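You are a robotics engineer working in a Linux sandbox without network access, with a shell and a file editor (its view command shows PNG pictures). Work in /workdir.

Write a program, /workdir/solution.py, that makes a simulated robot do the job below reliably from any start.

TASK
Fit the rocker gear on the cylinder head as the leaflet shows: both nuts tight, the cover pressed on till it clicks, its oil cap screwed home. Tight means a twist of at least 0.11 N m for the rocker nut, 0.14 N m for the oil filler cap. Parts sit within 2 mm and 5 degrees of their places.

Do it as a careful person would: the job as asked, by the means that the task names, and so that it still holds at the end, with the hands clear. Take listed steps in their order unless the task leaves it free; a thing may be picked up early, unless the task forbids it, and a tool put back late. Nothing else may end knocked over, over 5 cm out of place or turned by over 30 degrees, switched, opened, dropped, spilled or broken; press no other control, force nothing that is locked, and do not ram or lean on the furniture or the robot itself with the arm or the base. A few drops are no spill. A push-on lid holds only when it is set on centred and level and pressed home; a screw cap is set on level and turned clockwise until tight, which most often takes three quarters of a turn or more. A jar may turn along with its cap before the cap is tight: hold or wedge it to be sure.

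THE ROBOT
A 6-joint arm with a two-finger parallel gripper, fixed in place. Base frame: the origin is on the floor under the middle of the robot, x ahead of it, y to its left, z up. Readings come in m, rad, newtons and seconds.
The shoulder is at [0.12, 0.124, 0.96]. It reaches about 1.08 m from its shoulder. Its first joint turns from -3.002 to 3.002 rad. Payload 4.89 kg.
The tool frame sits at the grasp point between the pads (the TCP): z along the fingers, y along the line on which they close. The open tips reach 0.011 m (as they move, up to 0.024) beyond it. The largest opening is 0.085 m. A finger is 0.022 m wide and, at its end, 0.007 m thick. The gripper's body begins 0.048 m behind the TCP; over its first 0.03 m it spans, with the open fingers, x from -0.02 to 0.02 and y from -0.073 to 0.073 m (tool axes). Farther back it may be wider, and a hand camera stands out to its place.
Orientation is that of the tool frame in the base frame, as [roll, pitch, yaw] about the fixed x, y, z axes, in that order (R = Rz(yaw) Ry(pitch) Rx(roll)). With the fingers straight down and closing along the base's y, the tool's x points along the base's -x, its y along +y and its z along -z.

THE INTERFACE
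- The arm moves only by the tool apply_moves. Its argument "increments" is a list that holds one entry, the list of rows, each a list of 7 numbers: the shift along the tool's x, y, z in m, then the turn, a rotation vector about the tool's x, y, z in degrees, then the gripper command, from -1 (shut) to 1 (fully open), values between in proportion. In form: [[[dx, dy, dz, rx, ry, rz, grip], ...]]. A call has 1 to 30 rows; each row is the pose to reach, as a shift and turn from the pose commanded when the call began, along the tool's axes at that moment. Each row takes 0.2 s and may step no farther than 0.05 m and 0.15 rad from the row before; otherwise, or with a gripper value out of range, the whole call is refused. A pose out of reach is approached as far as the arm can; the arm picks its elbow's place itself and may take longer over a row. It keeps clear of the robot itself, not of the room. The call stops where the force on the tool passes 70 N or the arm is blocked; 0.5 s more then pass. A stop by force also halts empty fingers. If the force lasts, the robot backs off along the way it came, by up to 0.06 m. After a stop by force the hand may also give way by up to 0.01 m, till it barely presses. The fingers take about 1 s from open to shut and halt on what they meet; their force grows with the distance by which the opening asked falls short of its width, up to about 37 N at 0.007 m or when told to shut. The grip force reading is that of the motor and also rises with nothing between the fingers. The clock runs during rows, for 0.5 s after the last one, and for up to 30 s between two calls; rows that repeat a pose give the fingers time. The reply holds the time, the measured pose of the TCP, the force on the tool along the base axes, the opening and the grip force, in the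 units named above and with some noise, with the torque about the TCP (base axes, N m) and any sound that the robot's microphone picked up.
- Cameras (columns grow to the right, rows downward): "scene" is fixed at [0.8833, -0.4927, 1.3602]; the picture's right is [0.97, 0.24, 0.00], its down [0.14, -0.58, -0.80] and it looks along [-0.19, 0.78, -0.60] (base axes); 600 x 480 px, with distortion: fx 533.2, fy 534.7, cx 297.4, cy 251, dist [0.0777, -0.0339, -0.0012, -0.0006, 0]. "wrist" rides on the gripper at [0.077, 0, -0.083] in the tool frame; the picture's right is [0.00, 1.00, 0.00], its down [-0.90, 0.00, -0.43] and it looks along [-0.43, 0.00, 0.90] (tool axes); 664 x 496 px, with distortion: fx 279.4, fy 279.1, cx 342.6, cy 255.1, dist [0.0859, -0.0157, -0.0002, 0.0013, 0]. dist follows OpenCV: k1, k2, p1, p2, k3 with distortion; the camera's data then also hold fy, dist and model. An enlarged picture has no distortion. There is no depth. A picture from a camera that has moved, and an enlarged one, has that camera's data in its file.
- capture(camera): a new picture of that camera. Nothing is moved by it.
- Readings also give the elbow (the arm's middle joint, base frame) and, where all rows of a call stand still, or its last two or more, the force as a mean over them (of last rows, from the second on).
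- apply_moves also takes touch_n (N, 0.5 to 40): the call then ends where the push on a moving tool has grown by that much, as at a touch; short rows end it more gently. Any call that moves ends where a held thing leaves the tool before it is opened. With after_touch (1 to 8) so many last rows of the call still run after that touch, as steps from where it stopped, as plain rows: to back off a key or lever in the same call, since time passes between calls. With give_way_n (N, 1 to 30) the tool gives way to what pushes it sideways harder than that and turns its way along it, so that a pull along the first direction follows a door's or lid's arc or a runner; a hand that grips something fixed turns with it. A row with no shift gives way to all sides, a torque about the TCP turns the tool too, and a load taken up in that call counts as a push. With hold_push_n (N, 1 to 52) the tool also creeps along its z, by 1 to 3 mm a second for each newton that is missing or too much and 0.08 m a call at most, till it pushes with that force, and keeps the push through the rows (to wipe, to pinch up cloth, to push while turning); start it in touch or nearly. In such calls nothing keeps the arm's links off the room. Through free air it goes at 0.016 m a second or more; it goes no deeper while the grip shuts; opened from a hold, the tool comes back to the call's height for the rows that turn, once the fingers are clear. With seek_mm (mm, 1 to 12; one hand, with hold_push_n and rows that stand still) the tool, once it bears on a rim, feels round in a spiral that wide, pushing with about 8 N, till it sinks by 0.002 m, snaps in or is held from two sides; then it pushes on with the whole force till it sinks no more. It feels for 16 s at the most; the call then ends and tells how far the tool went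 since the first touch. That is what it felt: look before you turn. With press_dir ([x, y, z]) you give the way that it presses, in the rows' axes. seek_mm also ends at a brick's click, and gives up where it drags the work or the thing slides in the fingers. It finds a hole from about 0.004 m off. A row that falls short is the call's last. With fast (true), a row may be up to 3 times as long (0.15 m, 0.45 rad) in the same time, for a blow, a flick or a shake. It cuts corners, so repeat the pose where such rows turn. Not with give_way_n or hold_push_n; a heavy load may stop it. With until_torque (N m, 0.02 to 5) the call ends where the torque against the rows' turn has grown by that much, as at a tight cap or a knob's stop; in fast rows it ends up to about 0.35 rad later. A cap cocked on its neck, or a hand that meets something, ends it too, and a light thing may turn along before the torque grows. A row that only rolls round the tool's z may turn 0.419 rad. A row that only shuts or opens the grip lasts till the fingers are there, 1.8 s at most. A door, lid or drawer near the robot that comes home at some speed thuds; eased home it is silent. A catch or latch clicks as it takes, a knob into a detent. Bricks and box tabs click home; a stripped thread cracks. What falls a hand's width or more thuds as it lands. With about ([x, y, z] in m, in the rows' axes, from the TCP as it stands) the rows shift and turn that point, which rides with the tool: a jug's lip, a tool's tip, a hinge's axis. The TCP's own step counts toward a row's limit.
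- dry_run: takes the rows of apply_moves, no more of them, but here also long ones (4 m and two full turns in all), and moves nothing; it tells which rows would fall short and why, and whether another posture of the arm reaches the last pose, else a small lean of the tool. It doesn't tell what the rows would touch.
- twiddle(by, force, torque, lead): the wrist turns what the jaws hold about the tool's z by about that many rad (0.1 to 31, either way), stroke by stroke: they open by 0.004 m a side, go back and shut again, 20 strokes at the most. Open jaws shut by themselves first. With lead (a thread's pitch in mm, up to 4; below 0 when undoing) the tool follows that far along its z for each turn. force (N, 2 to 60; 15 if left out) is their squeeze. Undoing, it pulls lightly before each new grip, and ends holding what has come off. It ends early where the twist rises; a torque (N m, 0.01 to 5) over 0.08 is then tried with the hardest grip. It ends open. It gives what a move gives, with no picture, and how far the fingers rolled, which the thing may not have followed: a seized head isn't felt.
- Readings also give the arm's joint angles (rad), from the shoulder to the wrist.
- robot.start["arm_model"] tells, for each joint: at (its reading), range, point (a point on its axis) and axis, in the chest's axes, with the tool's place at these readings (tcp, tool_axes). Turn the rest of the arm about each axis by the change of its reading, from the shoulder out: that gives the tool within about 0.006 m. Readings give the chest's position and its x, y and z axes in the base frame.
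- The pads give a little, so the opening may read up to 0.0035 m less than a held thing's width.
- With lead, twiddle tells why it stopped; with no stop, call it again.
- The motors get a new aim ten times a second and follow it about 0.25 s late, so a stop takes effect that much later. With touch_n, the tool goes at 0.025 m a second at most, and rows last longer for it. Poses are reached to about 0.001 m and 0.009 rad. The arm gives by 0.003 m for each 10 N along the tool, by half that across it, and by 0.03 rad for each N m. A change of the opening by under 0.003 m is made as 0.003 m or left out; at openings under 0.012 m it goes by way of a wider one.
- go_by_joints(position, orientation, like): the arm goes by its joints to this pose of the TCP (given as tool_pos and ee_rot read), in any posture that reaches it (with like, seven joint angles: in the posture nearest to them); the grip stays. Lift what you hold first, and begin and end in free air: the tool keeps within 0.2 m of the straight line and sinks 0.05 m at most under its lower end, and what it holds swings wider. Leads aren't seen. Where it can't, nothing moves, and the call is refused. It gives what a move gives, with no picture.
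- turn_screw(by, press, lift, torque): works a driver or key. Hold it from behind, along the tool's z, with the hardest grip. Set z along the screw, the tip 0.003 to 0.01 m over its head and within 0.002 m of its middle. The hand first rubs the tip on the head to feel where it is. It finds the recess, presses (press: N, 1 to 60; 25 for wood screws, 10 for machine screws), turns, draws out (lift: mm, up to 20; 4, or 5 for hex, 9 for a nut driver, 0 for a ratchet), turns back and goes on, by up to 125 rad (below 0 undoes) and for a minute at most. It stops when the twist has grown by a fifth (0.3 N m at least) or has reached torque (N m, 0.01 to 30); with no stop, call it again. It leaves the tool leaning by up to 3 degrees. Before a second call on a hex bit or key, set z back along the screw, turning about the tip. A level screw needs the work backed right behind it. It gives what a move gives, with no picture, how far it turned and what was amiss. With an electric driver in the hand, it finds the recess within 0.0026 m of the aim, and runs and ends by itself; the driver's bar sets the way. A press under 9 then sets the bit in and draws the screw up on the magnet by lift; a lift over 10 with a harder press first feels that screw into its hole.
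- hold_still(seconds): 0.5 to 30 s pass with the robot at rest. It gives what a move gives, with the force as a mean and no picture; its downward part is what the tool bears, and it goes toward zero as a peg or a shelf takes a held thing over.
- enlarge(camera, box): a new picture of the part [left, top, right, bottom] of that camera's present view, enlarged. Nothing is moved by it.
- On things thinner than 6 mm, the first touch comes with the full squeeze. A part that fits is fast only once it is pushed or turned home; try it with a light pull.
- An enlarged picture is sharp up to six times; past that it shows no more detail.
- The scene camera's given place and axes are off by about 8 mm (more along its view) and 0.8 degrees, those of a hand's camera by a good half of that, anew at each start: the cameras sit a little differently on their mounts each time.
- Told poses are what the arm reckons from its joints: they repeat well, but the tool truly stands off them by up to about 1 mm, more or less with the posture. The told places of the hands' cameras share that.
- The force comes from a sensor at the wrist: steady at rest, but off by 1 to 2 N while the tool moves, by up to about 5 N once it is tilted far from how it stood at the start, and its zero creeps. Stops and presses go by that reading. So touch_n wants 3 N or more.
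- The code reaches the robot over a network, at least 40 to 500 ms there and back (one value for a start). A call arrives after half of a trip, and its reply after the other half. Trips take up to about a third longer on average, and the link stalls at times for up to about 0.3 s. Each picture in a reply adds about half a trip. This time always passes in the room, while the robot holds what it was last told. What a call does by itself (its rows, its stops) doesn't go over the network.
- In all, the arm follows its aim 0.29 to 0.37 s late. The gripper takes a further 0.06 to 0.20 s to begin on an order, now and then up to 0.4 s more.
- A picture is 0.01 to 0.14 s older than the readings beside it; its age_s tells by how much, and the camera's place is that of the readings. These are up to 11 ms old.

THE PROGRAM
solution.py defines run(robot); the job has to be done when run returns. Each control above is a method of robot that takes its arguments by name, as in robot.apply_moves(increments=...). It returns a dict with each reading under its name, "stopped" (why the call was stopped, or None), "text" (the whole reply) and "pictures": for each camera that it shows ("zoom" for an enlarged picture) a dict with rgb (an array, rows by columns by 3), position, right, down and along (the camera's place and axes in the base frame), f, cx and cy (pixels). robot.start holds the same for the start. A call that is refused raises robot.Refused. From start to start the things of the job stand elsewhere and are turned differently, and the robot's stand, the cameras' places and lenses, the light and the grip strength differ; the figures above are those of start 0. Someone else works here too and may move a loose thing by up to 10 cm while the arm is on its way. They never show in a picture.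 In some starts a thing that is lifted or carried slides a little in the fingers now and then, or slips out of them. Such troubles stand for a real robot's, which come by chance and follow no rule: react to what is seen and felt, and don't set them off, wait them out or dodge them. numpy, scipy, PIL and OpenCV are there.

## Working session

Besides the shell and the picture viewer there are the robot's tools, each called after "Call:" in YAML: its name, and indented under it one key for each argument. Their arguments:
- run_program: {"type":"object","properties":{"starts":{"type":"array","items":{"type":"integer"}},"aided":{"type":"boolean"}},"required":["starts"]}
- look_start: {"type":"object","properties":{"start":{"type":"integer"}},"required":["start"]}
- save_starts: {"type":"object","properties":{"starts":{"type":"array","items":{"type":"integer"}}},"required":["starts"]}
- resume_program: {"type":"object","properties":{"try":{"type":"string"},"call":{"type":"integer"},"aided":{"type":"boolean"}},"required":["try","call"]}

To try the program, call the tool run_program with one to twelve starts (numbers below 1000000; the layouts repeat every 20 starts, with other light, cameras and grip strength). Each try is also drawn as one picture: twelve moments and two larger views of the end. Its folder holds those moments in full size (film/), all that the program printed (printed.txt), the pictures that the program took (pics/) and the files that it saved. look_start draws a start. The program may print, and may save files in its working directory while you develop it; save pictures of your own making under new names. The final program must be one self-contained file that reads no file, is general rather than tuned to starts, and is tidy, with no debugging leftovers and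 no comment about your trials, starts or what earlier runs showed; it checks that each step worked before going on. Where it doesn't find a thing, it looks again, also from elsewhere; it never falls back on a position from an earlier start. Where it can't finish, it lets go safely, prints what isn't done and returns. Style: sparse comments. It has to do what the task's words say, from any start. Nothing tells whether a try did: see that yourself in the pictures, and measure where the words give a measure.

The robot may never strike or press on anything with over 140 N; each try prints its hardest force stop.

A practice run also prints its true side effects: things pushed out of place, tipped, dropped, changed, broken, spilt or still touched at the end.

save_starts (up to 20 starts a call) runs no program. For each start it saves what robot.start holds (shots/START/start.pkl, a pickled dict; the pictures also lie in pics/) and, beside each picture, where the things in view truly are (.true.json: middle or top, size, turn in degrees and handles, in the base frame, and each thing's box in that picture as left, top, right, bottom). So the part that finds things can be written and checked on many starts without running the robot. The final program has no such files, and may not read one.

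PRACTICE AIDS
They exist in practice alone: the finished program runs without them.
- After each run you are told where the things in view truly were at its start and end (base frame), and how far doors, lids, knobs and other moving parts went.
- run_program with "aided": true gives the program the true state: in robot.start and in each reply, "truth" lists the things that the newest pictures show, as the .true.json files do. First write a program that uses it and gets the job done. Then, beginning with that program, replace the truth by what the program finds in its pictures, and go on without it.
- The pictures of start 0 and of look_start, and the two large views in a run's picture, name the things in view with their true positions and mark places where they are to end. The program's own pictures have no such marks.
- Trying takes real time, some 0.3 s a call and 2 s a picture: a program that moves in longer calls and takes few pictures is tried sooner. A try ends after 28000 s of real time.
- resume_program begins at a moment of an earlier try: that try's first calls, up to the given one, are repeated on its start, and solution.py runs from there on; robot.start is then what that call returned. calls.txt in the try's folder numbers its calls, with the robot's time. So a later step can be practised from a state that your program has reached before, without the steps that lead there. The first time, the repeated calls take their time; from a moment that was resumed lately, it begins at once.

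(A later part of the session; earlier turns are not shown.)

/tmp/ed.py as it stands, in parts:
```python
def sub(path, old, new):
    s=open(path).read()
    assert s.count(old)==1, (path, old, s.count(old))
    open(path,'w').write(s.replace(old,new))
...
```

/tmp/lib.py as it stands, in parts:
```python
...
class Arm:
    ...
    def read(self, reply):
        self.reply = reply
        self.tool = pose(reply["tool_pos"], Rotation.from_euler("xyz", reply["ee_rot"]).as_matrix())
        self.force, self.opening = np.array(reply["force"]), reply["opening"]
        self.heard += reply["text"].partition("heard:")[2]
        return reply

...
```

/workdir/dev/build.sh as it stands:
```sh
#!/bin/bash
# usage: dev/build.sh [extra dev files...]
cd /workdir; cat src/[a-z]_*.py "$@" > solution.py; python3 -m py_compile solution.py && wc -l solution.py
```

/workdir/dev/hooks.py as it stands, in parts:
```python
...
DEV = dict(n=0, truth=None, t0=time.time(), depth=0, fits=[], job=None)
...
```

```bash
cd /workdir; cat src/h_job.py
```

```text
# ---------------------------------------------------------------- handling

def nearest_seat(kind, seat, T):
    """The seat, turned about its axis as near to T as the part's shape allows."""
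    yaw = yaw_of(inv(seat) @ T)
    if kind.turns and not kind.pitch:
        yaw -= wrap(yaw, 2 * np.pi / kind.turns)
    return seat @ flat(0, 0, 0, yaw)


class Handler(Finder):
    def pick(self, thing, plan):
        arm, width, name = self.arm, plan.grasp.width, thing.kind.name
        rise = way_up(plan.pick)
        self.travel(arm.within_reach(moved(plan.pick, rise * 0.04)))
        arm.jaws(width + 2 * plan.spare)
        if not self.shows(arm.picture(surround(thing.model, thing.T, 0.008)), thing, 2):
            raise Trouble("the %s has moved" % name)
        if arm.close_in(plan.pick, np.zeros(3), rise, (3, 0), touch_n=5) and norm(gap(arm.tool, plan.pick)[:3]) > 0.002:
            raise Trouble("the fingers met something on the way to the " + name)
        arm.jaws(width - 0.008)
        if not max(width - 0.0045, 0.0007) < arm.opening < width + 0.003:
            arm.jaws(width + 2 * plan.spare)
            raise Trouble("the fingers missed the " + name)
        self.held, self.width, arm.holding = thing, width, True
        off = (inv(arm.tool) @ plan.pick)[:3, 3]
        self.in_hand = moved(inv(plan.grasp.tool), off * (1, 0, 1))
        arm.go(arm.within_reach(moved(arm.aim, UP * 0.04)), step=0.01)

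    def let_go(self):
        self.held.T = self.arm.tool @ self.in_hand
        self.held, self.arm.holding = None, False
        self.arm.jaws(max(self.width + 0.008, 0.013))

    def back_off(self):
        arm = self.arm
        arm.go(arm.within_reach(moved(arm.aim, way_up(arm.aim) * 0.045)), step=0.01)

    def sight(self, target=None):
        """Measures how the part sits in the fingers and, with the target in the picture, the head."""
        arm, model = self.arm, self.held.model
        points = surround(model, arm.tool @ self.in_hand, 0.008)
        view = arm.picture(points if target is None else np.r_[points, surround(model, target, 0.006)])
        T, axes = view.tool @ self.in_hand, view.tool[:3, :3]
        found = fit(model, T, [view], spread((0.6, 0.3, 0.3), (0.5, 0.5, 1), axes), reaches=(1.4, 1, 0.7, 0.5, 0.4))
        pads = apply(view.tool, (0, 0, tip_of(self.width) - 0.004))
        slid = search(model, [pivoted(T, pads, axes[:, 1] * rad(a)) for a in range(-24, 25, 4)], [view],
                      grid(8, 0, 12, 0.7, axes), 0.7)
        slid = best_fit(model, slid, [view], spread((3, 0.3, 3), (0.5, 6, 1), axes))
        if slid.quality > found.quality + 0.08:
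            found = slid
        self.in_hand = inv(view.tool) @ found.T
        if target is not None:
            self.head = fit(HEAD, self.head, [view], spread((0.4, 0.4, 0.15), 0.05),
                            self.solids()[3:] + [(model, found.T)], (1, 0.7, 0.5, 0.4)).T

    def set_down(self, goal):
        arm = self.arm
        self.carry(arm.within_reach(moved(goal @ inv(self.in_hand), UP * 0.03)))
        self.sight()
        tool = goal @ inv(self.in_hand)
        if not arm.go(moved(tool, UP * 0.005), step=0.005, touch_n=4):
            arm.go(moved(tool, -UP * 0.004), step=0.001, touch_n=3)
        self.let_go()
        self.back_off()

    def put_aside(self):
        """Sets the held part down on a free place, the way up that it is."""
        arm, thing = self.arm, self.held
        thing.T = arm.tool @ self.in_hand
        goals = [stood(thing.model, turn(UP * yaw) @ thing.T[:3, :3], spot)
                 for spot in self.free_spots(thing) for yaw in rad(np.arange(0, 360, 30))]
        self.set_down(min(goals, key=lambda T: arm.strain(T @ inv(self.in_hand))))

    def rearrange(self, thing):
        """Moves a part that can't go straight to its seat to a free place: upright if that can be,
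        else with its top to the robot, from where the next grip can stand it up."""
        kind = thing.kind
        for rest in kind.rests:
            turned = [turn(UP * yaw) @ rest @ T[:3, :3] for yaw in rad(np.arange(0, 360, 30))
                      for T in spun(np.eye(4), 1 if rest[2, 2] > 0.99 else kind.turns or 12)]
            for height in (0, 0.004, 0.008):
                for spot in self.free_spots(thing):
                    inward = unit((self.arm.base - spot) * (1, 1, 0))
                    goals = [stood(kind.model, R, spot + UP * height) for R in turned
                             if abs(R[2, 2]) > 0.5 or R[:, 2] @ inward > 0.6]
                    plan = self.plan(thing, goals, 0.03)
                    if plan:
                        self.pick(thing, plan)
                        thing.rests = kind.rests if tilt_of(thing.T) > 1 else thing.rests
                        return self.set_down(plan.goal)
        raise Trouble("there is no way to grip the " + kind.name)

    def fetch(self, thing, step):
        """Brings a part to over its seat."""
        arm, kind = self.arm, thing.kind
        for _ in range(5):
            goals = spun(moved(self.head @ step.seat, UP * step.release), 24 if kind.pitch else kind.turns or 24)
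            plan = self.plan(thing, goals, step.entry + 0.02, kind.pitch > 0)
            if plan:
                break
            self.rearrange(thing)
            self.find(thing)
        else:
            raise Trouble("the %s can't be stood upright" % kind.name)
        self.pick(thing, plan)
        goal = plan.goal
        if kind.pitch:
            goal = min(goals, key=lambda T: abs(arm.posture(T @ plan.grasp.tool).roll + 2.3))
        rise = max(self.head[2, 3] + 0.14 - goal[2, 3], step.entry + 0.02)
        self.carry(moved(goal, UP * rise) @ inv(self.in_hand))
        self.sight()


# ---------------------------------------------------------------- the job

class Job(Handler):
    def seat_for(self, step, height):
        return moved(nearest_seat(step.kind, self.head @ step.seat, self.arm.tool @ self.in_hand), UP * height)

    def tool_for(self, step, height):
        return self.seat_for(step, height) @ inv(self.in_hand)

    def height(self, step):
        return (self.arm.tool @ self.in_hand)[2, 3] - (self.head @ step.seat)[2, 3]

    def lower(self, step, height, force, pace=0.002):
        return self.arm.go(moved(self.arm.aim, UP * (height - self.height(step))), step=pace, touch_n=force)

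    def insert(self, step):
        """Enters the held part; where it meets the rim of its hole, tries a little to the side."""
        arm = self.arm
        for aside in ((0, 0), (0, 0), (0.9, 0), (-0.9, 0), (0, 0.9), (0, -0.9), (1.8, 0), (-1.8, 0)):
            arm.go(moved(arm.aim, UP * max(step.entry + 0.006 - self.height(step), 0)),
                   self.tool_for(step, step.entry + 0.008), step=0.005, touch_n=6)
            self.sight(self.seat_for(step, step.entry))
            free = arm.force
            arm.close_in(self.tool_for(step, step.entry + 0.001) @ mm(*aside, 0), self.in_hand[:3, 3], UP, touch_n=4)
            self.lower(step, step.entry - 0.005, 4, 0.001)
            if self.catch_thread(step, free) if step.kind.pitch else self.height(step) < step.entry - 0.003:
                return free
        raise Trouble("the %s doesn't go in" % step.kind.name)

    def slide_home(self, step, free):
        arm = self.arm
        for _ in range(4):
            self.lower(step, step.release - 0.003, 8)
            if self.height(step) < step.release + 0.002:
                break
            arm.shift((arm.force - free).clip(-6, 6) * (1, 1, 0) * 0.15 * MM + UP * 0.001)

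    def catch_thread(self, step, free):
        """Gives the part its first half turn. Returns whether it then holds against a light pull."""
        arm = self.arm
        start, axis = arm.aim, (arm.tool @ self.in_hand)[:3, 3]
        arm.follow([moved(pivoted(start, axis, -UP * a), -UP * (1 + step.kind.pitch * a / (2 * np.pi)) * MM)
                    for a in np.arange(0, 3.2, 0.14)])
        rest = moved(arm.tool, -UP * 0.0002)
        arm.go(moved(rest, UP * 0.002), step=0.001, rest=3)
        if arm.force[2] - free[2] < -2:
            arm.go(rest)
            return True
        arm.go(moved(start, UP * 0.008) @ inv(start) @ arm.aim, moved(start, UP * 0.008))
        return False

    def tighten(self, thing, step):
        """Screws the part down, with the hand square on its axis, till it is tight."""
        arm, kind, seat = self.arm, step.kind, self.head @ step.seat
        part = flat(*seat[:2, 3], thing.T[2, 3], yaw_of(thing.T))
        grasp = min((g for g in kind.grasps if g.square and not g.cost),
                    key=lambda g: norm(gap(arm.tool, part @ g.tool)[3:]))
        if norm(gap(arm.tool, part @ grasp.tool)[:3]) > 0.01:
            self.travel(moved(part @ grasp.tool, UP * 0.04))
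            arm.jaws(grasp.width + 0.008)
        arm.go(part @ grasp.tool, step=0.005, touch_n=5)
        for _ in range(6):
            turns = (thing.T[2, 3] - seat[2, 3] + 0.003) / MM / kind.pitch
            if turns < 0.2:
                break
            reply = arm.call("twiddle", by=float(min(2 * np.pi * turns, 31)), force=20, torque=kind.torque, lead=kind.pitch)
            thing.T = arm.tool @ inv(grasp.tool)
            if "rose to the torque" in reply["text"]:
                return
        raise Trouble("the %s doesn't come tight" % kind.name)

    def press(self, free):
        """Pushes the held part down till it clicks."""
        arm = self.arm
        for _ in range(16):
            clicked = "snap" in arm.heard or "click" in arm.heard
            if arm.force[2] - free[2] > (30 if clicked else 52):
                break
            arm.shift(-UP * 0.002)
        arm.go(moved(arm.tool, UP * 0.0003))
        if "snap" not in arm.heard and "click" not in arm.heard:
            raise Trouble("the %s doesn't click" % self.held.kind.name)

    def hang_gasket(self, step):
        """Lowers the gasket over the rim, its far side first, till the inner finger meets the rim."""
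        arm = self.arm
        arm.go(self.tool_for(step, 0.06), step=0.01, touch_n=6)
        self.sight(self.seat_for(step, step.entry))
        tool = self.tool_for(step, step.entry + 0.0005)
        far = unit(((tool @ self.in_hand)[:3, 3] - tool[:3, 3]) * (1, 1, 0))
        tool = pivoted(tool, apply(tool, (0, 0, tip_of(self.width))), np.cross(UP, far) * rad(5))
        if arm.go(moved(tool, UP * 0.014), step=0.01, touch_n=6):
            raise Trouble("the gasket met something")
        arm.close_in(moved(tool, UP * 0.008), self.in_hand[:3, 3], UP, touch_n=4)
        arm.go(moved(tool, -UP * 0.002), step=0.001, touch_n=3)

    def place(self, step):
        self.arm.heard = ""
        if step.kind is CORK_GASKET:
            self.hang_gasket(step)
        elif step.kind is ROCKER_COVER:
            self.press(self.insert(step))
        elif step.kind.pitch:
            self.insert(step)
        else:
            self.slide_home(step, self.insert(step))
        self.let_go()

    def within(self, T, step, height):
        """Whether a pose is on the step's seat, or up to height over it."""
        off = gap(nearest_seat(step.kind, self.head @ step.seat, T), T)
        return norm(off[:2]) < 0.0015 and -0.0015 < off[2] < height and norm(off[3:]) < rad(4)

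    def seated(self, thing, step):
        """Whether the part is seen in its place. Its pose is left as it was seen."""
        kind, others = thing.kind, self.solids(thing)[2:]
        seat = thing.T = nearest_seat(kind, self.head @ step.seat, thing.T)
        poses = spun(seat, 72)[:12] if kind is ROCKER_NUT else [seat]
        views = [self.arm.picture(surround(thing.model, seat, 0.012))]
        for needed in (0.5, 0.4, 0.35):
            found = search(thing.model, poses, views, grid(0, 0, 10, 0.7) + UP * 0.008, 0.8, others, 2)
            found = best_fit(thing.model, found, views, spread((0.7, 0.7, 4), 3), others)
            if found.quality > needed and self.within(found.T, step, 0.0015):
                thing.T = found.T
                return True
            if len(views) < 3:
                views.append(self.look(thing, views, margin=0.012))
        thing.T = found.T
        return False

    def recover(self):
        """Gets the hand clear and empty after a trouble."""
        arm, thing = self.arm, self.held
        if thing and not arm.holding:
            self.let_go()
            thing.rests = thing.kind.rests
            while clearance(apply(moved(thing.T, -UP * 0.003), thing.model.skin()), self.solids(thing)) > -0.0015:
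                thing.T = moved(thing.T, -UP * 0.002)
        self.back_off()
        if self.held:
            self.put_aside()

    def attempt(self, thing, step):
        """Does what is left to do of a step. Returns whether it is done."""
        kind = step.kind
        self.find(thing)
        if not (kind.pitch or kind is ROCKER_COVER) and self.within(thing.T, step, 0.0015):
            return True
        if not (kind.pitch and self.within(thing.T, step, step.entry - 0.001)):
            self.fetch(thing, step)
            self.place(step)
        if kind.pitch:
            self.tighten(thing, step)
        self.back_off()
        return self.seated(thing, step)

    def do(self, step):
        thing = min((t for t in self.things if t.kind is step.kind and not t.fitted),
                    key=lambda t: t.lost + norm(t.middle - self.head[:3, 3]))
        shaken = False
        for _ in range(8):
            try:
                if shaken:
                    self.recover()
                shaken = False
                thing.fitted = self.attempt(thing, step)
                if thing.fitted:
                    return
            except Trouble as trouble:
                print("%s; trying again" % trouble)
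                shaken = True
        raise Stuck("the %s doesn't stay in its place" % step.kind.name)

    def retire(self):
        arm = self.arm
        if self.held:
            self.recover()
        if self.head is not None:
            arm.go(arm.within_reach(moved(arm.aim, UP * max(self.head[2, 3] + 0.3 - arm.aim[2, 3], 0))))


def run(robot):
    job, todo = Job(robot), list(STEPS)
    try:
        job.survey()
        while todo:
            job.do(todo[0])
            todo.pop(0)
    except (Trouble, Stuck, robot.Refused) as trouble:
        print("Stopped: %s. Not fitted: %s." % (trouble, ", ".join(step.kind.name for step in todo)))
    try:
        job.retire()
    except (Trouble, robot.Refused) as trouble:
        print("The hand couldn't be cleared: %s." % trouble)
```

```bash
cd /workdir; cat dev/hooks.py dev/t_drop.py dev/off.py dev/ov.sh dev/pics.py dev/drops.py; ls dev runs; ls runs/013_start41 | head -30
```

```text
# ================================================================ dev hooks
import pickle, time, os, resource
np.set_printoptions(suppress=True, precision=2, linewidth=170)
DEV = dict(n=0, truth=None, t0=time.time(), depth=0, fits=[], job=None)
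TRUTH_NAMES = {"pushrod guide plate": GUIDE_PLATE, "pushrod": PUSHROD, "rocker arm": ROCKER_ARM, "rocker pivot ball": PIVOT_BALL,
               "cork cover gasket": CORK_GASKET, "rocker nut": ROCKER_NUT, "rocker cover": ROCKER_COVER, "oil filler cap": OIL_CAP}
MODEL_NAMES = {id(v): k for k, v in list(globals().items()) if isinstance(v, Model)}


def say(*a):
    job = DEV["job"]
    print("[%d %.0fs]" % (DEV.get("calls", 0), job.arm.reply["time"] if job else 0), *a, flush=True, file=DEV.get("out"))


def pm(T):
    return "(%.2f %.2f %.2f | %.1f %.1f %.1f)" % (*(T[:3, 3] * 1e3), *np.degrees(turn_of(T[:3, :3])))


def dg(A, B):
    return gap(A, B) * ([1e3] * 3 + [57.3] * 3)


class Spy:
    def __init__(self, robot):
        self._r = robot
        self.start, self.Refused = robot.start, robot.Refused

    def __getattr__(self, name):
        f = getattr(self._r, name)

        def call(**kw):
            r = DEV["meddle"](name, f, kw) if DEV.get("meddle") else f(**kw)
            DEV["calls"] = DEV.get("calls", 0) + 1
            if r.get("truth"):
                DEV["truth"] = r["truth"]
            text = r["text"]
            tail = text[text.find("]]", text.find("chest axes")) + 2:].strip().replace("\n", " | ") if "chest axes" in text else ""
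            opts = {k: v for k, v in kw.items() if k != "increments"}
            if name not in ("capture", "enlarge") and (set(opts) - {"touch_n"} or r["stopped"] or tail or abs(r["force"][2]) > 2.5 and DEV.get("loud")):
                say("  .", name, opts, "F", np.array(r["force"]), "Mz %.3f" % r["moment"][2], "o %.1f g %.0f" % (r["opening"] * 1e3, r["grip_force"]),
                    tail.replace("the force on the tool changed by as much as was asked; the commanded pose now lies on the row's line, as far along as the tool got", "TOUCH"))
            return r
        return call


def overlay(tag, view, items):
    img = np.ascontiguousarray(view.rgb[..., ::-1])
    img = (255 * (img / 255.0) ** 0.7).astype(np.uint8)
    for k, (model, T, others) in enumerate(items):
        _, px, _ = view.outline(model, T, others, max(model.step, 7 / view.scale(apply(T, model.middle))))
        for u, v in px:
            cv2.circle(img, (int(u * 16), int(v * 16)), 12, ((0, 255, 0), (255, 0, 255), (255, 255, 0))[k % 3], -1, cv2.LINE_AA, 4)
    DEV["n"] += 1
    cv2.putText(img, "%d %s" % (DEV.get("calls", 0), tag), (5, 20), 0, 0.6, (0, 0, 255), 2)
    cv2.imwrite("ov%05d_%s.jpg" % (DEV.get("calls", 0) * 10 + DEV["n"] % 10, tag.split()[0]), img)


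def watch(cls, name, after):
    plain = getattr(cls, name)

    def wrapped(self, *a, **k):
        first = len(DEV["fits"])
        t = time.process_time()
        DEV["depth"] += 1
        try:
            out = plain(self, *a, **k)
            DEV["cpu"] = time.process_time() - t
            after(self, out, DEV["fits"][first:], *a, **k)
        finally:
            DEV["depth"] -= 1
            del DEV["fits"][first:]
        return out
    setattr(cls, name, wrapped)


_fit = fit


def fit(model, T, views, W=FREE, others=(), *a, **k):
    out = _fit(model, T, views, W, others, *a, **k)
    if DEV["depth"]:
        DEV["fits"].append((model, T, list(views), others, out))
    return out


def true_of(kind, point):
    things = DEV["truth"] or []
    things = things["things"] if isinstance(things, dict) else things
    c = [t for t in things if TRUTH_NAMES.get(t["name"]) is kind]
    if not c:
        return ""
    t = min(c, key=lambda t: norm(np.array(t["centre"]) - point))
    return "true-est %s yaw %s tilt %s" % (((np.array(t["centre"]) - point) * 1e3).round(1), t["yaw"], t["tilt"])


def qs(fits):
    return " ".join("%.2f" % x[4].quality for x in fits if x)


_credit = Job.credit


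def credit(self, thing, found):
    c = _credit(self, thing, found)
    DEV.setdefault("credits", {})[id(found)] = c, found
    return c


Job.credit = credit


def after_locate(self, out, fits, thing, *a, **k):
    credits = sorted(DEV.pop("credits", {}).values(), key=lambda c: -c[0])
    f = credits[0][1] if credits else max((f[4] for f in fits), key=lambda f: f.quality)
    model, _, views, others, _ = fits[-1]
    say("locate", thing.kind.name, out, "q %.2f/%.2f" % (f.quality, f.weakest), "credits", " ".join("%.2f@%.0f" % (c, np.degrees(tilt_of(g.T))) for c, g in credits),
        "pts", f.points, "at", (apply(inv(self.board) @ f.T, model.middle) * 1e3).round(1),
        "yaw %.1f tilt %.1f" % (np.degrees(yaw_of(f.T)), np.degrees(tilt_of(f.T))), true_of(thing.kind, apply(f.T, model.middle)), "cpu %.1f" % DEV["cpu"])
    for v in views:
        overlay("loc " + thing.kind.name + " %.2f" % f.quality, v, [(model, f.T, others)])


def after_sight(self, out, fits, *a, **k):
    model, T, views, others, f = fits[0]
    now = views[0].tool @ self.in_hand
    slid = norm(gap(now, f.T)) > 1e-6
    d = gap(T, now)
    d = np.r_[d[:3] @ views[0].tool[:3, :3] * 1e3, d[3:] @ views[0].tool[:3, :3] * 57.3]
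    say("sight", "SLID" if slid else "", MODEL_NAMES[id(model)], "q [%s] n %d" % (qs(fits), f.points), "moved(tool)", d,
        "head %s" % dg(fits[-1][1], self.head)[[0, 1, 2, 5]] if fits[-1][0] is HEAD else "", true_of(self.held.kind, apply(now, model.middle)), "cpu %.1f" % DEV["cpu"])
    overlay("sight", views[0], [(model, now, ())] + ([(HEAD, self.head, fits[-1][3])] if fits[-1][0] is HEAD else []))


def after_seated(self, out, fits, thing, step):
    model, _, views, others, f = [f for f in fits if f and f[4].T is thing.T][-1]
    say("SEATED" if out else "NOT SEATED", thing.kind.name, "views", len(views), "q %.2f/%.2f n %d" % (f.quality, f.weakest, f.points),
        "off", dg(nearest_seat(thing.kind, self.head @ step.seat, f.T), f.T), true_of(thing.kind, apply(f.T, model.middle)))
    for v in views:
        overlay("seat", v, [(model, f.T, others)])


def after_shows(self, out, fits, view, thing, reach):
    f = fits[-1][4]
    DEV.setdefault("shows", []).append("%s %.2f/%d" % (thing.kind.name.split()[-1], f.quality, f.points))
    if not out:
        say("NOT SHOWN", DEV["shows"][-1], true_of(thing.kind, thing.middle))
        overlay("notshown", view, [(thing.model, f.T, ())])


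def after_recognise(self, out, fits, thing, views):
    say("recognise", thing.kind.name, " ".join("%.2f" % a for a, _ in out[:6]), out and pm(inv(self.board) @ out[0][1]),
        out and true_of(thing.kind, apply(out[0][1], thing.model.middle)), "cpu %.1f" % DEV["cpu"])


def after_pick(self, out, fits, thing, plan):
    say("picked o %.2f g %.0f" % (self.arm.opening * 1e3, self.arm.reply["grip_force"]), "in hand", pm(self.in_hand), "shows", DEV.pop("shows", []))


def after_plan(self, out, fits, thing, *a, **k):
    if out is None:
        return say("plan: none; cpu %.1f" % DEV["cpu"])
    lean = lambda T: np.degrees(angle(T[:3, 2], -UP))
    put = out.goal @ out.grasp.tool
    say("plan", pm(out.grasp.tool), "w %.1f spare %.0f" % (out.grasp.width * 1e3, out.spare * 1e3), "lean %.0f/%.0f" % (lean(out.pick), lean(put)),
        "roll %.2f/%.2f stretch %.3f" % (self.arm.posture(out.pick).roll, self.arm.posture(put).roll, self.arm.posture(out.pick).stretch), "cpu %.1f" % DEV["cpu"])


def after_calibrate(self, out, fits, *a, **k):
    say("calibrated", out, pm(self.arm.mount), "head", pm(self.head), "q", " ".join("%.2f" % max(f[4].quality for f in fits if f[2][0] is v) for v in {id(f[2][0]): f[2][0] for f in fits}.values()), "cpu %.1f" % DEV["cpu"])


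watch(Arm, "close_in", lambda self, out, fits, T, p, *a, **k: say("close_in", out, "off", (apply(self.tool, p) - apply(T, p)) * 1e3))
watch(Job, "locate", after_locate)
watch(Job, "sight", after_sight)
watch(Job, "plan", after_plan)
watch(Job, "seated", after_seated)
watch(Job, "shows", after_shows)
watch(Job, "recognise", after_recognise)
watch(Job, "pick", after_pick)
watch(Job, "seek", lambda self, out, fits, thing: say("SEEK", thing.kind.name, out))
watch(Job, "catch_thread", lambda self, out, fits, step, free: say("catch_thread", out, "height %.2f" % (self.height(step) * 1e3)))
watch(Job, "tighten", lambda self, out, fits, thing, step: say("tight at height %.2f" % ((thing.T - self.head @ step.seat)[2, 3] * 1e3)))
watch(Job, "fit_board", lambda self, out, fits, *a: say("board", pm(self.board), qs(fits)))
watch(Job, "find_head", lambda self, out, fits, *a: say("head", self.head is not None and pm(self.head)))
_print = print


def print(*a, **k):
    if "file" not in k:
        say("PRINT", *a)
    _print(*a, **k)


watch(Job, "calibrate", after_calibrate)
watch(Job, "lower", lambda self, out, fits, step, h, *a, **k: say("lower to %.1f -> %.2f" % (h * 1e3, self.height(step) * 1e3), out,
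                                                            "xy off", (inv(self.head @ step.seat) @ self.arm.tool @ self.in_hand)[:2, 3] * 1e3))


def hint(job, robot):
    truth = robot.start["truth"]
    things = truth["things"] if isinstance(truth, dict) else truth
    for t in things:
        yaw, c = rad(t["yaw"]), np.array(t["centre"])
        if t["name"] == "small cylinder head":
            job.head = flat(c[0], c[1], 0.732, yaw) @ mm(0, 8, 0)
        if t["name"] == "pushrod guide plate":
            job.board = flat(c[0], c[1], 0.742, yaw) @ inv(mm(-165, -105, 10))
        kind = TRUTH_NAMES.get(t["name"])
        if kind:
            R = turn((0, 0, yaw))
            job.things.append(Thing(kind, pose(c - R @ kind.model.middle, R)))


ALL_KINDS = {k.name: k for k in TRUTH_NAMES.values()}


def checkpoint(job, name, **extra):
    arm = job.arm
    state = dict(board=job.board, head=job.head, things=[{k: (v.name if k == "kind" else v) for k, v in vars(t).items() if k != "model"} for t in job.things],
                 held=job.things.index(job.held) if job.held else None, extra=extra, calls=DEV.get("calls", 0),
                 job={k: v for k, v in vars(job).items() if k in ("in_hand", "width")},
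                 arm={k: getattr(arm, k) for k in ("grip", "holding", "mount", "aim", "bias")},
                 start={k: v for k, v in DEV["start"].items() if k != "truth"})
    pickle.dump(state, open("cp_%s.pkl" % name, "wb"))
    say("CHECKPOINT", name, "MB", resource.getrusage(resource.RUSAGE_SELF).ru_maxrss >> 10)


def restore(robot, path):
    state = pickle.load(open(path, "rb"))
    DEV["out"] = open("log.txt", "w")
    now, spy = robot.start, Spy(robot)
    spy.start = DEV["start"] = state["start"]
    job = DEV["job"] = Job(spy)
    job.arm.read(now)
    vars(job.arm).update(state["arm"])
    vars(job).update(state["job"])
    job.board, job.head = state["board"], state["head"]
    for d in state["things"]:
        t = Thing(ALL_KINDS[d.pop("kind")], d["T"])
        vars(t).update(d)
        job.things.append(t)
    job.held = None if state["held"] is None else job.things[state["held"]]
    DEV["calls"] = state["calls"]
    return job, state["extra"]


def begin(robot):
    DEV["out"] = open("log.txt", "w")
    DEV["start"] = robot.start
    job = DEV["job"] = Job(Spy(robot))
    return job



_do = Job.do


def do(self, step):
    k = [s is step for s in STEPS].index(True)
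    checkpoint(self, k, k=k)
    say("=====", k, step.kind.name)
    DEV["loud"] = bool(step.kind.pitch) or step.kind is ROCKER_COVER
    _do(self, step)


Job.do = do
_Job, _run = Job, run
RESUME = None


def run(robot):
    global Job, STEPS_ALL
    if RESUME:
        job, extra = restore(robot, RESUME)
        for step in STEPS[extra["k"]:extra["k"] + RESUME_STEPS]:
            job.do(step)
        return job.retire()
    job = begin(robot)
    Job = lambda robot: job
    try:
        _run(robot)
    except BaseException:
        import traceback
        say("CRASH", traceback.format_exc())
        raise
    finally:
        Job = _Job
    say("END real %.0f cpu %.0f" % (time.time() - DEV["t0"], time.process_time()), "MB", resource.getrusage(resource.RUSAGE_SELF).ru_maxrss >> 10)


# ================================================================ dev: deliberate drops
import random
RNG = random.Random(int(time.time() * 1000) % 100000)
DROPS_PER_STEP = 1
_carry, _recover, _do2 = Job.carry, Job.recover, Job.do


def meddle(name, f, kw):
    job = DEV["job"]
    if name != "apply_moves" or DEV.get("drop_in") is None:
        return f(**kw)
    rows = kw["increments"][0]
    k = DEV["drop_in"]
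    if k >= len(rows):
        DEV["drop_in"] -= len(rows)
        return f(**kw)
    DEV["drop_in"] = None
    rows = [r[:6] + [r[6] if i < k else min(r[6] + 0.6, 1.0)] for i, r in enumerate(rows[:k + 4])]
    S = pose(rows[max(k - 1, 0)][:3], turn(rad(rows[max(k - 1, 0)][3:6])))
    T = inv(job.board) @ job.arm.aim @ S @ job.in_hand
    r = dict(f(increments=[rows]))
    r["stopped"] = r["stopped"] or "the held thing left the tool"
    DEV["dropped"] = apply(T, job.held.model.middle)
    say("DROP", job.held.kind.name, "at", (DEV["dropped"] * 1e3).round(), "height %.0f" % (lowest(job.held.model, T) * 1e3), "step", CARRY_STEP,
        "from head %.0f" % (norm((inv(job.head) @ job.board @ T)[:2, 3]) * 1e3))
    return r


def carry(self, goal):
    global CARRY_HEIGHT, CARRY_STEP
    CARRY_HEIGHT, CARRY_STEP = 0.035, 0.02
    far = norm((goal - self.arm.aim)[:2, 3])
    if DEV.get("drops", 0) > 0 and norm((goal @ self.in_hand - self.head)[:2, 3]) < 0.06:
        CARRY_HEIGHT, CARRY_STEP = RNG.choice(DROP_STYLES)
        DEV["drops"] -= 1
        rise = max(CARRY_HEIGHT - 0.04, 0) / CARRY_STEP
        DEV["drop_in"] = int(rise + 1 + RNG.random() * max(far - DROP_SHORT, 0) / CARRY_STEP)
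    try:
        _carry(self, goal)
    finally:
        DEV["drop_in"] = None


def do2(self, step):
    DEV["drops"] = DROPS_PER_STEP
    DEV["meddle"] = meddle
    try:
        _do2(self, step)
    except Stuck as e:
        say("STUCK", e)
        if self.held:
            self.recover()
        min((t for t in self.things if t.kind is step.kind and not t.fitted), key=lambda t: 0 if t.rests is t.kind.rests else 1).fitted = True


DROP_STYLES, DROP_SHORT = [(0.035, 0.02), (0.035, 0.02), (0.11, 0.04)], 0.15
Job.carry, Job.do = carry, do2
"""Offline helpers: loads the library (src + hooks) and pictures of a run."""
import glob, json, os
_src = "".join(open(f).read() for f in sorted(glob.glob("/workdir/src/[a-z]_*.py"))) + open("/workdir/dev/hooks.py").read()
open("/tmp/lib.py", "w").write(_src)
exec(compile(_src, "/tmp/lib.py", "exec"))
import sys
sys.path.insert(0, "/workdir/dev")
from mont import mont


def load(path, mount=None):
    d = json.load(open(path.rsplit(".", 1)[0] + ".json"))
    d["rgb"] = np.ascontiguousarray(cv2.imread(path.rsplit(".", 1)[0] + ".png")[..., ::-1])
    return View(d, mount)


def drawn(view, items, gamma=0.7):
    img = (255 * (view.rgb[..., ::-1] / 255.0) ** gamma).astype(np.uint8).copy()
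    for k, (model, T, *others) in enumerate(items):
        _, px, _ = view.outline(model, T, others[0] if others else (), max(model.step, 5 / view.scale(apply(T, model.middle))))
        for u, v in px:
            cv2.circle(img, (int(u * 16), int(v * 16)), 12, ((0, 255, 0), (255, 0, 255), (255, 255, 0))[k % 3], -1, cv2.LINE_AA, 4)
    return img


def truth_things(s):
    return json.load(open(f'/workdir/shots/{s % 20}/pics/000_scene.true.json'))['things']


def truth_board(s):
    for t in truth_things(s):
        if t['name'] == 'pushrod guide plate':
            c = t['centre']
            return flat(c[0], c[1], 0.742, rad(t['yaw'])) @ inv(mm(-165, -105, 10))


def unpickled(d, mount=None):
    T = d['told']
    v = View(dict(rgb=d['rgb'], position=T[:3, 3], right=T[:3, 0], down=T[:3, 1], along=T[:3, 2], f=d['f'][0], fy=d['f'][1], cx=d['c'][0], cy=d['c'][1], dist=d['dist']), mount)
    v.tool = d['tool']
    v.hand = [(hand_model(d.get('opening', 85)), v.tool)]
    return v


print = _print


def offline_job(path):
    state = pickle.load(open(path, "rb"))
    robot = type("R", (), dict(start=state["start"], Refused=Exception))()
    here = os.getcwd()
    os.chdir("/tmp")
    job, _ = restore(robot, os.path.join(here, path))
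    os.chdir(here)
    DEV["out"] = None
    return job
from pics import picfile
#!/bin/bash
# usage: dev/ov.sh cols scale run:call[:tag] ...   -> /tmp/a.jpg
cols=$1; scale=$2; shift 2; files=()
for a in "$@"; do IFS=: read r c t <<< "$a"; files+=($(ls /workdir/runs/*$r/ov$(printf %04d $c)?_${t}*.jpg)); done
python3 /workdir/dev/mont.py /tmp/a.jpg $cols $scale "${files[@]}"
import glob, os
def picfile(run, call):
    d = glob.glob('/workdir/runs/*' + run)[0]
    calls = [int(l.split()[0]) for l in open(d + '/calls.txt') if l.split()[-1] in ('enlarge', 'capture')]
    files = sorted((f for f in glob.glob(d + '/pics/*.png') if not os.path.basename(f).startswith('000')), key=lambda f: int(os.path.basename(f).split('_')[0]))
    return files[calls.index(call)]
if __name__ == '__main__':
    import sys
    print(' '.join(picfile(a.split(':')[0], int(a.split(':')[1])) for a in sys.argv[1:]))
import re,sys,glob
for f in sys.argv[1:]:
    L=open(f).read().split('\n'); print('---',f)
    for i,l in enumerate(L):
        m=re.match(r'\[(\d+) (\d+)s\] DROP (.*) at \[(.*?)\] height (\d+) step (\S+)',l)
        if not m: continue
        name=m[3]; at=[float(x) for x in m[4].split()]
        out='?'
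        for k in L[i+1:]:
            if 'DROP' in k or '=====' in k: break
            n=re.match(r'\[(\d+) (\d+)s\] locate '+name+r' True q (\S+) credits (.*) pts.* at \[(.*?)\] yaw \S+ tilt (\S+) (.*) cpu',k)
            if n:
                p=[float(x) for x in n[5].split()]
                out='%3ds later %s moved %.0f z %.0f tilt %s q %s | %s'%(int(n[2])-int(m[2]),n[1],((p[0]-at[0])**2+(p[1]-at[1])**2)**.5,p[2],n[6],n[3],re.sub(r'yaw \S+ ','',n[7]).replace('true-est','')); break
        print(m[1],name.split()[-1],'h',m[5],'v',m[6],'->',out)
dev:
base0.py
build.sh
dims.py
drops.py
hooks.py
lay.py
mont.py
off.py
ov.sh
pics.py
show.py
t1.py
t2.py
t3.py
t_drop.py
t_servo.py

runs:
002_start0
003_start0
004_start0
005_start0
006_start0
007_start0
008_start0
009_start0
010_start0
010_start15
010_start3
010_start7
011_start20
011_start21
011_start22
011_start23
011_start24
011_start25
011_start26
011_start27
011_start28
011_start29
012_start40
012_start42
012_start45
012_start47
013_start41
013_start43
013_start44
013_start46
calls.txt
cp_0.pkl
cp_1.pkl
cp_10.pkl
cp_11.pkl
cp_2.pkl
cp_3.pkl
cp_4.pkl
cp_5.pkl
cp_6.pkl
cp_7.pkl
cp_8.pkl
cp_9.pkl
film
film.png
log.txt
ov00291_loc.jpg
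ov00292_loc.jpg
ov00433_loc.jpg
ov00494_loc.jpg
ov00495_loc.jpg
ov00586_sight.jpg
ov00607_sight.jpg
ov00698_seat.jpg
ov00750_loc.jpg
ov00759_loc.jpg
ov00891_loc.jpg
ov00952_loc.jpg
ov00953_loc.jpg
ov00994_loc.jpg
```

```bash
cd /workdir; cat /tmp/ed.py; python3 - <<'E'
exec(open('/tmp/ed.py').read())
sub('dev/hooks.py', '''            DEV["calls"] = DEV.get("calls", 0) + 1
''', '''            DEV["calls"] = DEV.get("calls", 0) + 1
            if r.get("time", 0) > DEV.get("cap", 2300):
                DEV["cap"] = 1e9
                raise TimeCap("time cap")
''')
sub('dev/hooks.py', '''class Spy:''', '''class TimeCap(Stuck):
    pass


class Spy:''')
E
dev/build.sh dev/hooks.py; cp -r src /tmp/src_014
```

```text
def sub(path, old, new):
    s=open(path).read()
    assert s.count(old)==1, (path, old, s.count(old))
    open(path,'w').write(s.replace(old,new))
def cut(path, start, end, new):
    s=open(path).read()
    a=s.index(start); b=s.index(end,a+1) if end else len(s)
    open(path,'w').write(s[:a]+new+s[b:])
1949 solution.py
```

Call:
run_program:
  starts: [48,49,50,51,52,53,54,57]
  aided: true

```text
start 48: the program ran to its end; ended at 1261 s after 372 calls; force stops 0; side effects: none; picture: runs/014_start48/film.png
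truly, at the start (base frame, m): small cylinder head middle [0.43, 0.661, 0.79], turned 0.0 degrees; pushrod guide plate middle [0.265, 0.55, 0.751], turned 0.0 degrees; pushrod middle [0.13, 0.55, 0.772], turned 0.0 degrees; rocker arm middle [0.676, 0.49, 0.74], turned 103.0 degrees; rocker pivot ball middle [0.58, 0.635, 0.745], turned 0.0 degrees; pushrod middle [0.185, 0.55, 0.772], turned 0.0 degrees; rocker arm middle [0.743, 0.565, 0.74], turned -81.0 degrees; rocker pivot ball middle [0.64, 0.635, 0.745], turned 0.0 degrees; cork cover gasket middle [0.205, 0.7, 0.743], turned 0.0 degrees; rocker nut middle [0.755, 0.655, 0.741], turned -135.0 degrees; rocker nut middle [0.44, 0.492, 0.741], turned -58.0 degrees; rocker cover middle [0.612, 0.747, 0.774], turned -162.0 degrees; oil filler cap middle [0.059, 0.571, 0.738], turned -88.0 degrees
truly, at the end (base frame, m): small cylinder head middle [0.43, 0.661, 0.79], turned 0.0 degrees; pushrod guide plate middle [0.431, 0.683, 0.807], turned 0.0 degrees; pushrod middle [0.452, 0.692, 0.786], turned 15.0 degrees; rocker arm middle [0.408, 0.671, 0.831], turned 0.0 degrees; rocker pivot ball middle [0.408, 0.673, 0.833], turned -11.0 degrees; pushrod middle [0.409, 0.693, 0.786], turned 27.0 degrees; rocker arm middle [0.452, 0.671, 0.831], turned -1.0 degrees; rocker pivot ball middle [0.452, 0.672, 0.833], turned 17.0 degrees; cork cover gasket middle [0.43, 0.667, 0.799], turned 0.0 degrees; rocker nut middle [0.452, 0.673, 0.848], turned -21.0 degrees; rocker nut middle [0.408, 0.673, 0.848], turned 38.0 degrees; rocker cover middle [0.612, 0.747, 0.774], turned -162.0 degrees; oil filler cap middle [0.058, 0.571, 0.738], turned -87.0 degrees; cylinder head board middle [0.43, 0.655, 0.741], turned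 0.0 degrees; cylinder head leaflet middle [0.45, 0.969, 0.853], turned 5.0 degrees
the part left the fingers; trying again
the part left the fingers; trying again
there is no way to grip the gasket; trying again
there is no way to grip the gasket; trying again
there is no way to grip the gasket; trying again
there is no way to grip the gasket; trying again
there is no way to grip the gasket; trying again
there is no way to grip the gasket; trying again
there is no way to grip the gasket; trying again
Stopped: the gasket doesn't stay in its place. Not fitted: gasket, rocker cover, oil cap.

start 49: the program ran to its end; ended at 1154 s after 370 calls; force stops 0; side effects: none; picture: runs/014_start49/film.png
truly, at the start (base frame, m): small cylinder head middle [0.748, 0.118, 0.79], turned 132.0 degrees; pushrod guide plate middle [0.576, 0.202, 0.751], turned -45.0 degrees; pushrod middle [0.481, 0.297, 0.772], turned -45.0 degrees; rocker arm middle [0.885, -0.173, 0.74], turned -174.0 degrees; rocker pivot ball middle [0.859, 0.039, 0.745], turned -45.0 degrees; pushrod middle [0.52, 0.258, 0.772], turned -45.0 degrees; rocker arm middle [0.973, 0.072, 0.74], turned 0.0 degrees; rocker pivot ball middle [0.902, -0.004, 0.745], turned -45.0 degrees; cork cover gasket middle [0.64, 0.35, 0.743], turned -45.0 degrees; rocker nut middle [0.812, 0.209, 0.741], turned 93.0 degrees; rocker nut middle [0.675, 0.014, 0.741], turned 73.0 degrees; rocker cover middle [1.016, -0.143, 0.771], turned 144.0 degrees; oil filler cap middle [0.513, 0.397, 0.74], turned -131.0 degrees
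truly, at the end (base frame, m): small cylinder head middle [0.748, 0.118, 0.79], turned 132.0 degrees; cork cover gasket middle [0.741, 0.112, 0.793], turned -48.0 degrees; rocker cover middle [0.741, 0.112, 0.837], turned 132.0 degrees; oil filler cap middle [0.741, 0.112, 0.879], turned -25.0 degrees; cylinder head board middle [0.767, 0.159, 0.741], turned -45.0 degrees; cylinder head leaflet middle [0.945, 0.441, 0.853], turned -41.0 degrees

start 50: the program ran to its end; ended at 1190 s after 416 calls; force stops 0; side effects: none; picture: runs/014_start50/film.png
truly, at the start (base frame, m): small cylinder head middle [0.725, 0.291, 0.79], turned -50.0 degrees; pushrod guide plate middle [0.576, 0.343, 0.751], turned -45.0 degrees; pushrod middle [0.481, 0.438, 0.772], turned -45.0 degrees; rocker arm middle [0.908, -0.033, 0.74], turned -40.0 degrees; rocker pivot ball middle [0.859, 0.18, 0.745], turned -45.0 degrees; pushrod middle [0.52, 0.4, 0.772], turned -45.0 degrees; rocker arm middle [0.815, 0.018, 0.74], turned 71.0 degrees; rocker pivot ball middle [0.902, 0.138, 0.745], turned -45.0 degrees; cork cover gasket middle [0.64, 0.491, 0.743], turned -45.0 degrees; rocker nut middle [0.923, 0.313, 0.741], turned -134.0 degrees; rocker nut middle [0.96, 0.229, 0.741], turned 93.0 degrees; rocker cover middle [1.055, 0.113, 0.774], turned 126.0 degrees; oil filler cap middle [0.657, 0.172, 0.74], turned -76.0 degrees; cylinder head board middle [0.767, 0.301, 0.741], turned -45.0 degrees
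truly, at the end (base frame, m): small cylinder head middle [0.725, 0.29, 0.79], turned -50.0 degrees; cork cover gasket middle [0.731, 0.297, 0.793], turned -50.0 degrees; rocker cover middle [0.732, 0.296, 0.837], turned 130.0 degrees; oil filler cap middle [0.732, 0.296, 0.879], turned 76.0 degrees; cylinder head board middle [0.767, 0.301, 0.741], turned -45.0 degrees; cylinder head leaflet middle [0.964, 0.562, 0.853], turned -35.0 degrees
the rocker arm has moved; trying again

start 51: the program ran to its end; ended at 1250 s after 362 calls; force stops 0; side effects: none; picture: runs/014_start51/film.png
truly, at the start (base frame, m): small cylinder head middle [0.771, 0.305, 0.79], turned -45.0 degrees; pushrod guide plate middle [0.576, 0.343, 0.751], turned -45.0 degrees; pushrod middle [0.481, 0.438, 0.772], turned -45.0 degrees; rocker arm middle [0.995, 0.094, 0.74], turned -125.0 degrees; rocker pivot ball middle [0.859, 0.18, 0.745], turned -45.0 degrees; pushrod middle [0.52, 0.4, 0.772], turned -45.0 degrees; rocker arm middle [0.839, 0.411, 0.74], turned 86.0 degrees; rocker pivot ball middle [0.902, 0.138, 0.745], turned -45.0 degrees; cork cover gasket middle [0.64, 0.491, 0.743], turned -45.0 degrees; rocker nut middle [0.852, 0.03, 0.741], turned 45.0 degrees; rocker nut middle [0.697, 0.175, 0.741], turned -26.0 degrees; rocker cover middle [0.945, 0.234, 0.774], turned -125.0 degrees; oil filler cap middle [0.542, 0.266, 0.735], turned 56.0 degrees
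truly, at the end (base frame, m): small cylinder head middle [0.772, 0.305, 0.79], turned -45.0 degrees; cork cover gasket middle [0.777, 0.311, 0.793], turned -45.0 degrees; rocker cover middle [0.778, 0.311, 0.837], turned -45.0 degrees; oil filler cap middle [0.778, 0.311, 0.879], turned 154.0 degrees; cylinder head board middle [0.767, 0.301, 0.741], turned -45.0 degrees; cylinder head leaflet middle [1.05, 0.439, 0.853], turned -47.0 degrees

start 52: the program ran to its end; ended at 1320 s after 382 calls; force stops 0; side effects: none; picture: runs/014_start52/film.png
truly, at the start (base frame, m): small cylinder head middle [0.774, 0.155, 0.79], turned 29.0 degrees; pushrod guide plate middle [0.576, 0.131, 0.751], turned -45.0 degrees; pushrod middle [0.481, 0.226, 0.772], turned -45.0 degrees; rocker arm middle [0.647, -0.009, 0.74], turned -77.0 degrees; rocker pivot ball middle [0.859, -0.032, 0.745], turned -45.0 degrees; pushrod middle [0.52, 0.187, 0.772], turned -45.0 degrees; rocker arm middle [0.894, 0.092, 0.74], turned -62.0 degrees; rocker pivot ball middle [0.902, -0.074, 0.745], turned -45.0 degrees; cork cover gasket middle [0.64, 0.279, 0.743], turned -45.0 degrees; rocker nut middle [0.828, -0.045, 0.741], turned 53.0 degrees; rocker nut middle [0.904, 0.014, 0.741], turned -107.0 degrees; rocker cover middle [1.041, -0.046, 0.774], turned -131.0 degrees; oil filler cap middle [0.456, 0.14, 0.736], turned -174.0 degrees
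truly, at the end (base frame, m): small cylinder head middle [0.774, 0.155, 0.79], turned 29.0 degrees; cork cover gasket middle [0.77, 0.163, 0.793], turned 29.0 degrees; rocker cover middle [0.77, 0.163, 0.837], turned -151.0 degrees; oil filler cap middle [0.77, 0.163, 0.879], turned -58.0 degrees; cylinder head board middle [0.767, 0.088, 0.741], turned -45.0 degrees; cylinder head leaflet middle [1.0, 0.303, 0.853], turned -50.0 degrees

start 53: the program ran to its end; ended at 1162 s after 394 calls; force stops 0; side effects: none; picture: runs/014_start53/film.png
truly, at the start (base frame, m): small cylinder head middle [0.755, -0.257, 0.79], turned -180.0 degrees; pushrod guide plate middle [0.6, -0.165, 0.751], turned -90.0 degrees; pushrod middle [0.6, -0.03, 0.772], turned -90.0 degrees; rocker arm middle [0.831, -0.388, 0.74], turned 13.0 degrees; rocker pivot ball middle [0.685, -0.48, 0.745], turned -90.0 degrees; pushrod middle [0.6, -0.085, 0.772], turned -90.0 degrees; rocker arm middle [0.713, -0.704, 0.736], turned -46.0 degrees; rocker pivot ball middle [0.685, -0.54, 0.745], turned -90.0 degrees; cork cover gasket middle [0.75, -0.105, 0.743], turned -90.0 degrees; rocker nut middle [0.787, -0.46, 0.741], turned -38.0 degrees; rocker nut middle [0.742, -0.642, 0.741], turned -47.0 degrees; rocker cover middle [0.774, -0.555, 0.774], turned 175.0 degrees; oil filler cap middle [0.549, 0.048, 0.735], turned -48.0 degrees; cylinder head board middle [0.705, -0.33, 0.741], turned -90.0 degrees
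truly, at the end (base frame, m): small cylinder head middle [0.755, -0.257, 0.79], turned -180.0 degrees; cork cover gasket middle [0.755, -0.266, 0.793], turned 1.0 degrees; rocker cover middle [0.755, -0.266, 0.837], turned -180.0 degrees; oil filler cap middle [0.755, -0.266, 0.879], turned -10.0 degrees; cylinder head board middle [0.705, -0.33, 0.741], turned -90.0 degrees; cylinder head leaflet middle [1.016, -0.338, 0.853], turned -86.0 degrees

start 54: the program ran to its end; ended at 1159 s after 380 calls; force stops 0; side effects: none; picture: runs/014_start54/film.png
truly, at the start (base frame, m): small cylinder head middle [0.361, 0.654, 0.79], turned 4.0 degrees; pushrod guide plate middle [0.215, 0.6, 0.751], turned 0.0 degrees; pushrod middle [0.08, 0.6, 0.772], turned 0.0 degrees; rocker arm middle [0.685, 0.572, 0.74], turned 100.0 degrees; rocker pivot ball middle [0.53, 0.685, 0.745], turned 0.0 degrees; pushrod middle [0.135, 0.6, 0.772], turned 0.0 degrees; rocker arm middle [0.367, 0.822, 0.74], turned 59.0 degrees; rocker pivot ball middle [0.59, 0.685, 0.745], turned 0.0 degrees; cork cover gasket middle [0.155, 0.75, 0.743], turned 0.0 degrees; rocker nut middle [0.486, 0.753, 0.741], turned -76.0 degrees; rocker nut middle [0.62, 0.692, 0.741], turned 106.0 degrees; rocker cover middle [0.766, 0.694, 0.771], turned 169.0 degrees; oil filler cap middle [0.072, 0.542, 0.74], turned 131.0 degrees
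truly, at the end (base frame, m): small cylinder head middle [0.361, 0.654, 0.79], turned 4.0 degrees; cork cover gasket middle [0.36, 0.663, 0.793], turned 4.0 degrees; rocker cover middle [0.36, 0.663, 0.837], turned -176.0 degrees; oil filler cap middle [0.36, 0.663, 0.879], turned -107.0 degrees; cylinder head board middle [0.38, 0.705, 0.741], turned 0.0 degrees; cylinder head leaflet middle [0.372, 1.036, 0.853], turned 0.0 degrees
the fingers missed the pushrod; trying again

start 57: the program ran to its end; ended at 1304 s after 416 calls; force stops 0; side effects: none; picture: runs/014_start57/film.png
truly, at the start (base frame, m): small cylinder head middle [0.798, -0.283, 0.79], turned 96.0 degrees; pushrod guide plate middle [0.6, -0.065, 0.751], turned -90.0 degrees; pushrod middle [0.6, 0.07, 0.772], turned -90.0 degrees; rocker arm middle [0.534, -0.54, 0.738], turned -116.0 degrees; rocker pivot ball middle [0.685, -0.38, 0.745], turned -90.0 degrees; pushrod middle [0.6, 0.015, 0.772], turned -90.0 degrees; rocker arm middle [0.543, -0.436, 0.739], turned 63.0 degrees; rocker pivot ball middle [0.685, -0.44, 0.745], turned -90.0 degrees; cork cover gasket middle [0.75, -0.005, 0.743], turned -90.0 degrees; rocker nut middle [0.53, -0.607, 0.728], turned -29.0 degrees; rocker nut middle [0.763, -0.447, 0.741], turned -159.0 degrees; rocker cover middle [0.603, -0.336, 0.774], turned -179.0 degrees; oil filler cap middle [0.577, -0.182, 0.74], turned -68.0 degrees
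truly, at the end (base frame, m): small cylinder head middle [0.798, -0.283, 0.79], turned 96.0 degrees; cork cover gasket middle [0.789, -0.284, 0.793], turned -84.0 degrees; rocker cover middle [0.789, -0.284, 0.837], turned -84.0 degrees; oil filler cap middle [0.789, -0.284, 0.879], turned 68.0 degrees; cylinder head board middle [0.705, -0.23, 0.741], turned -90.0 degrees; cylinder head leaflet middle [1.015, -0.335, 0.853], turned -87.0 degrees
```

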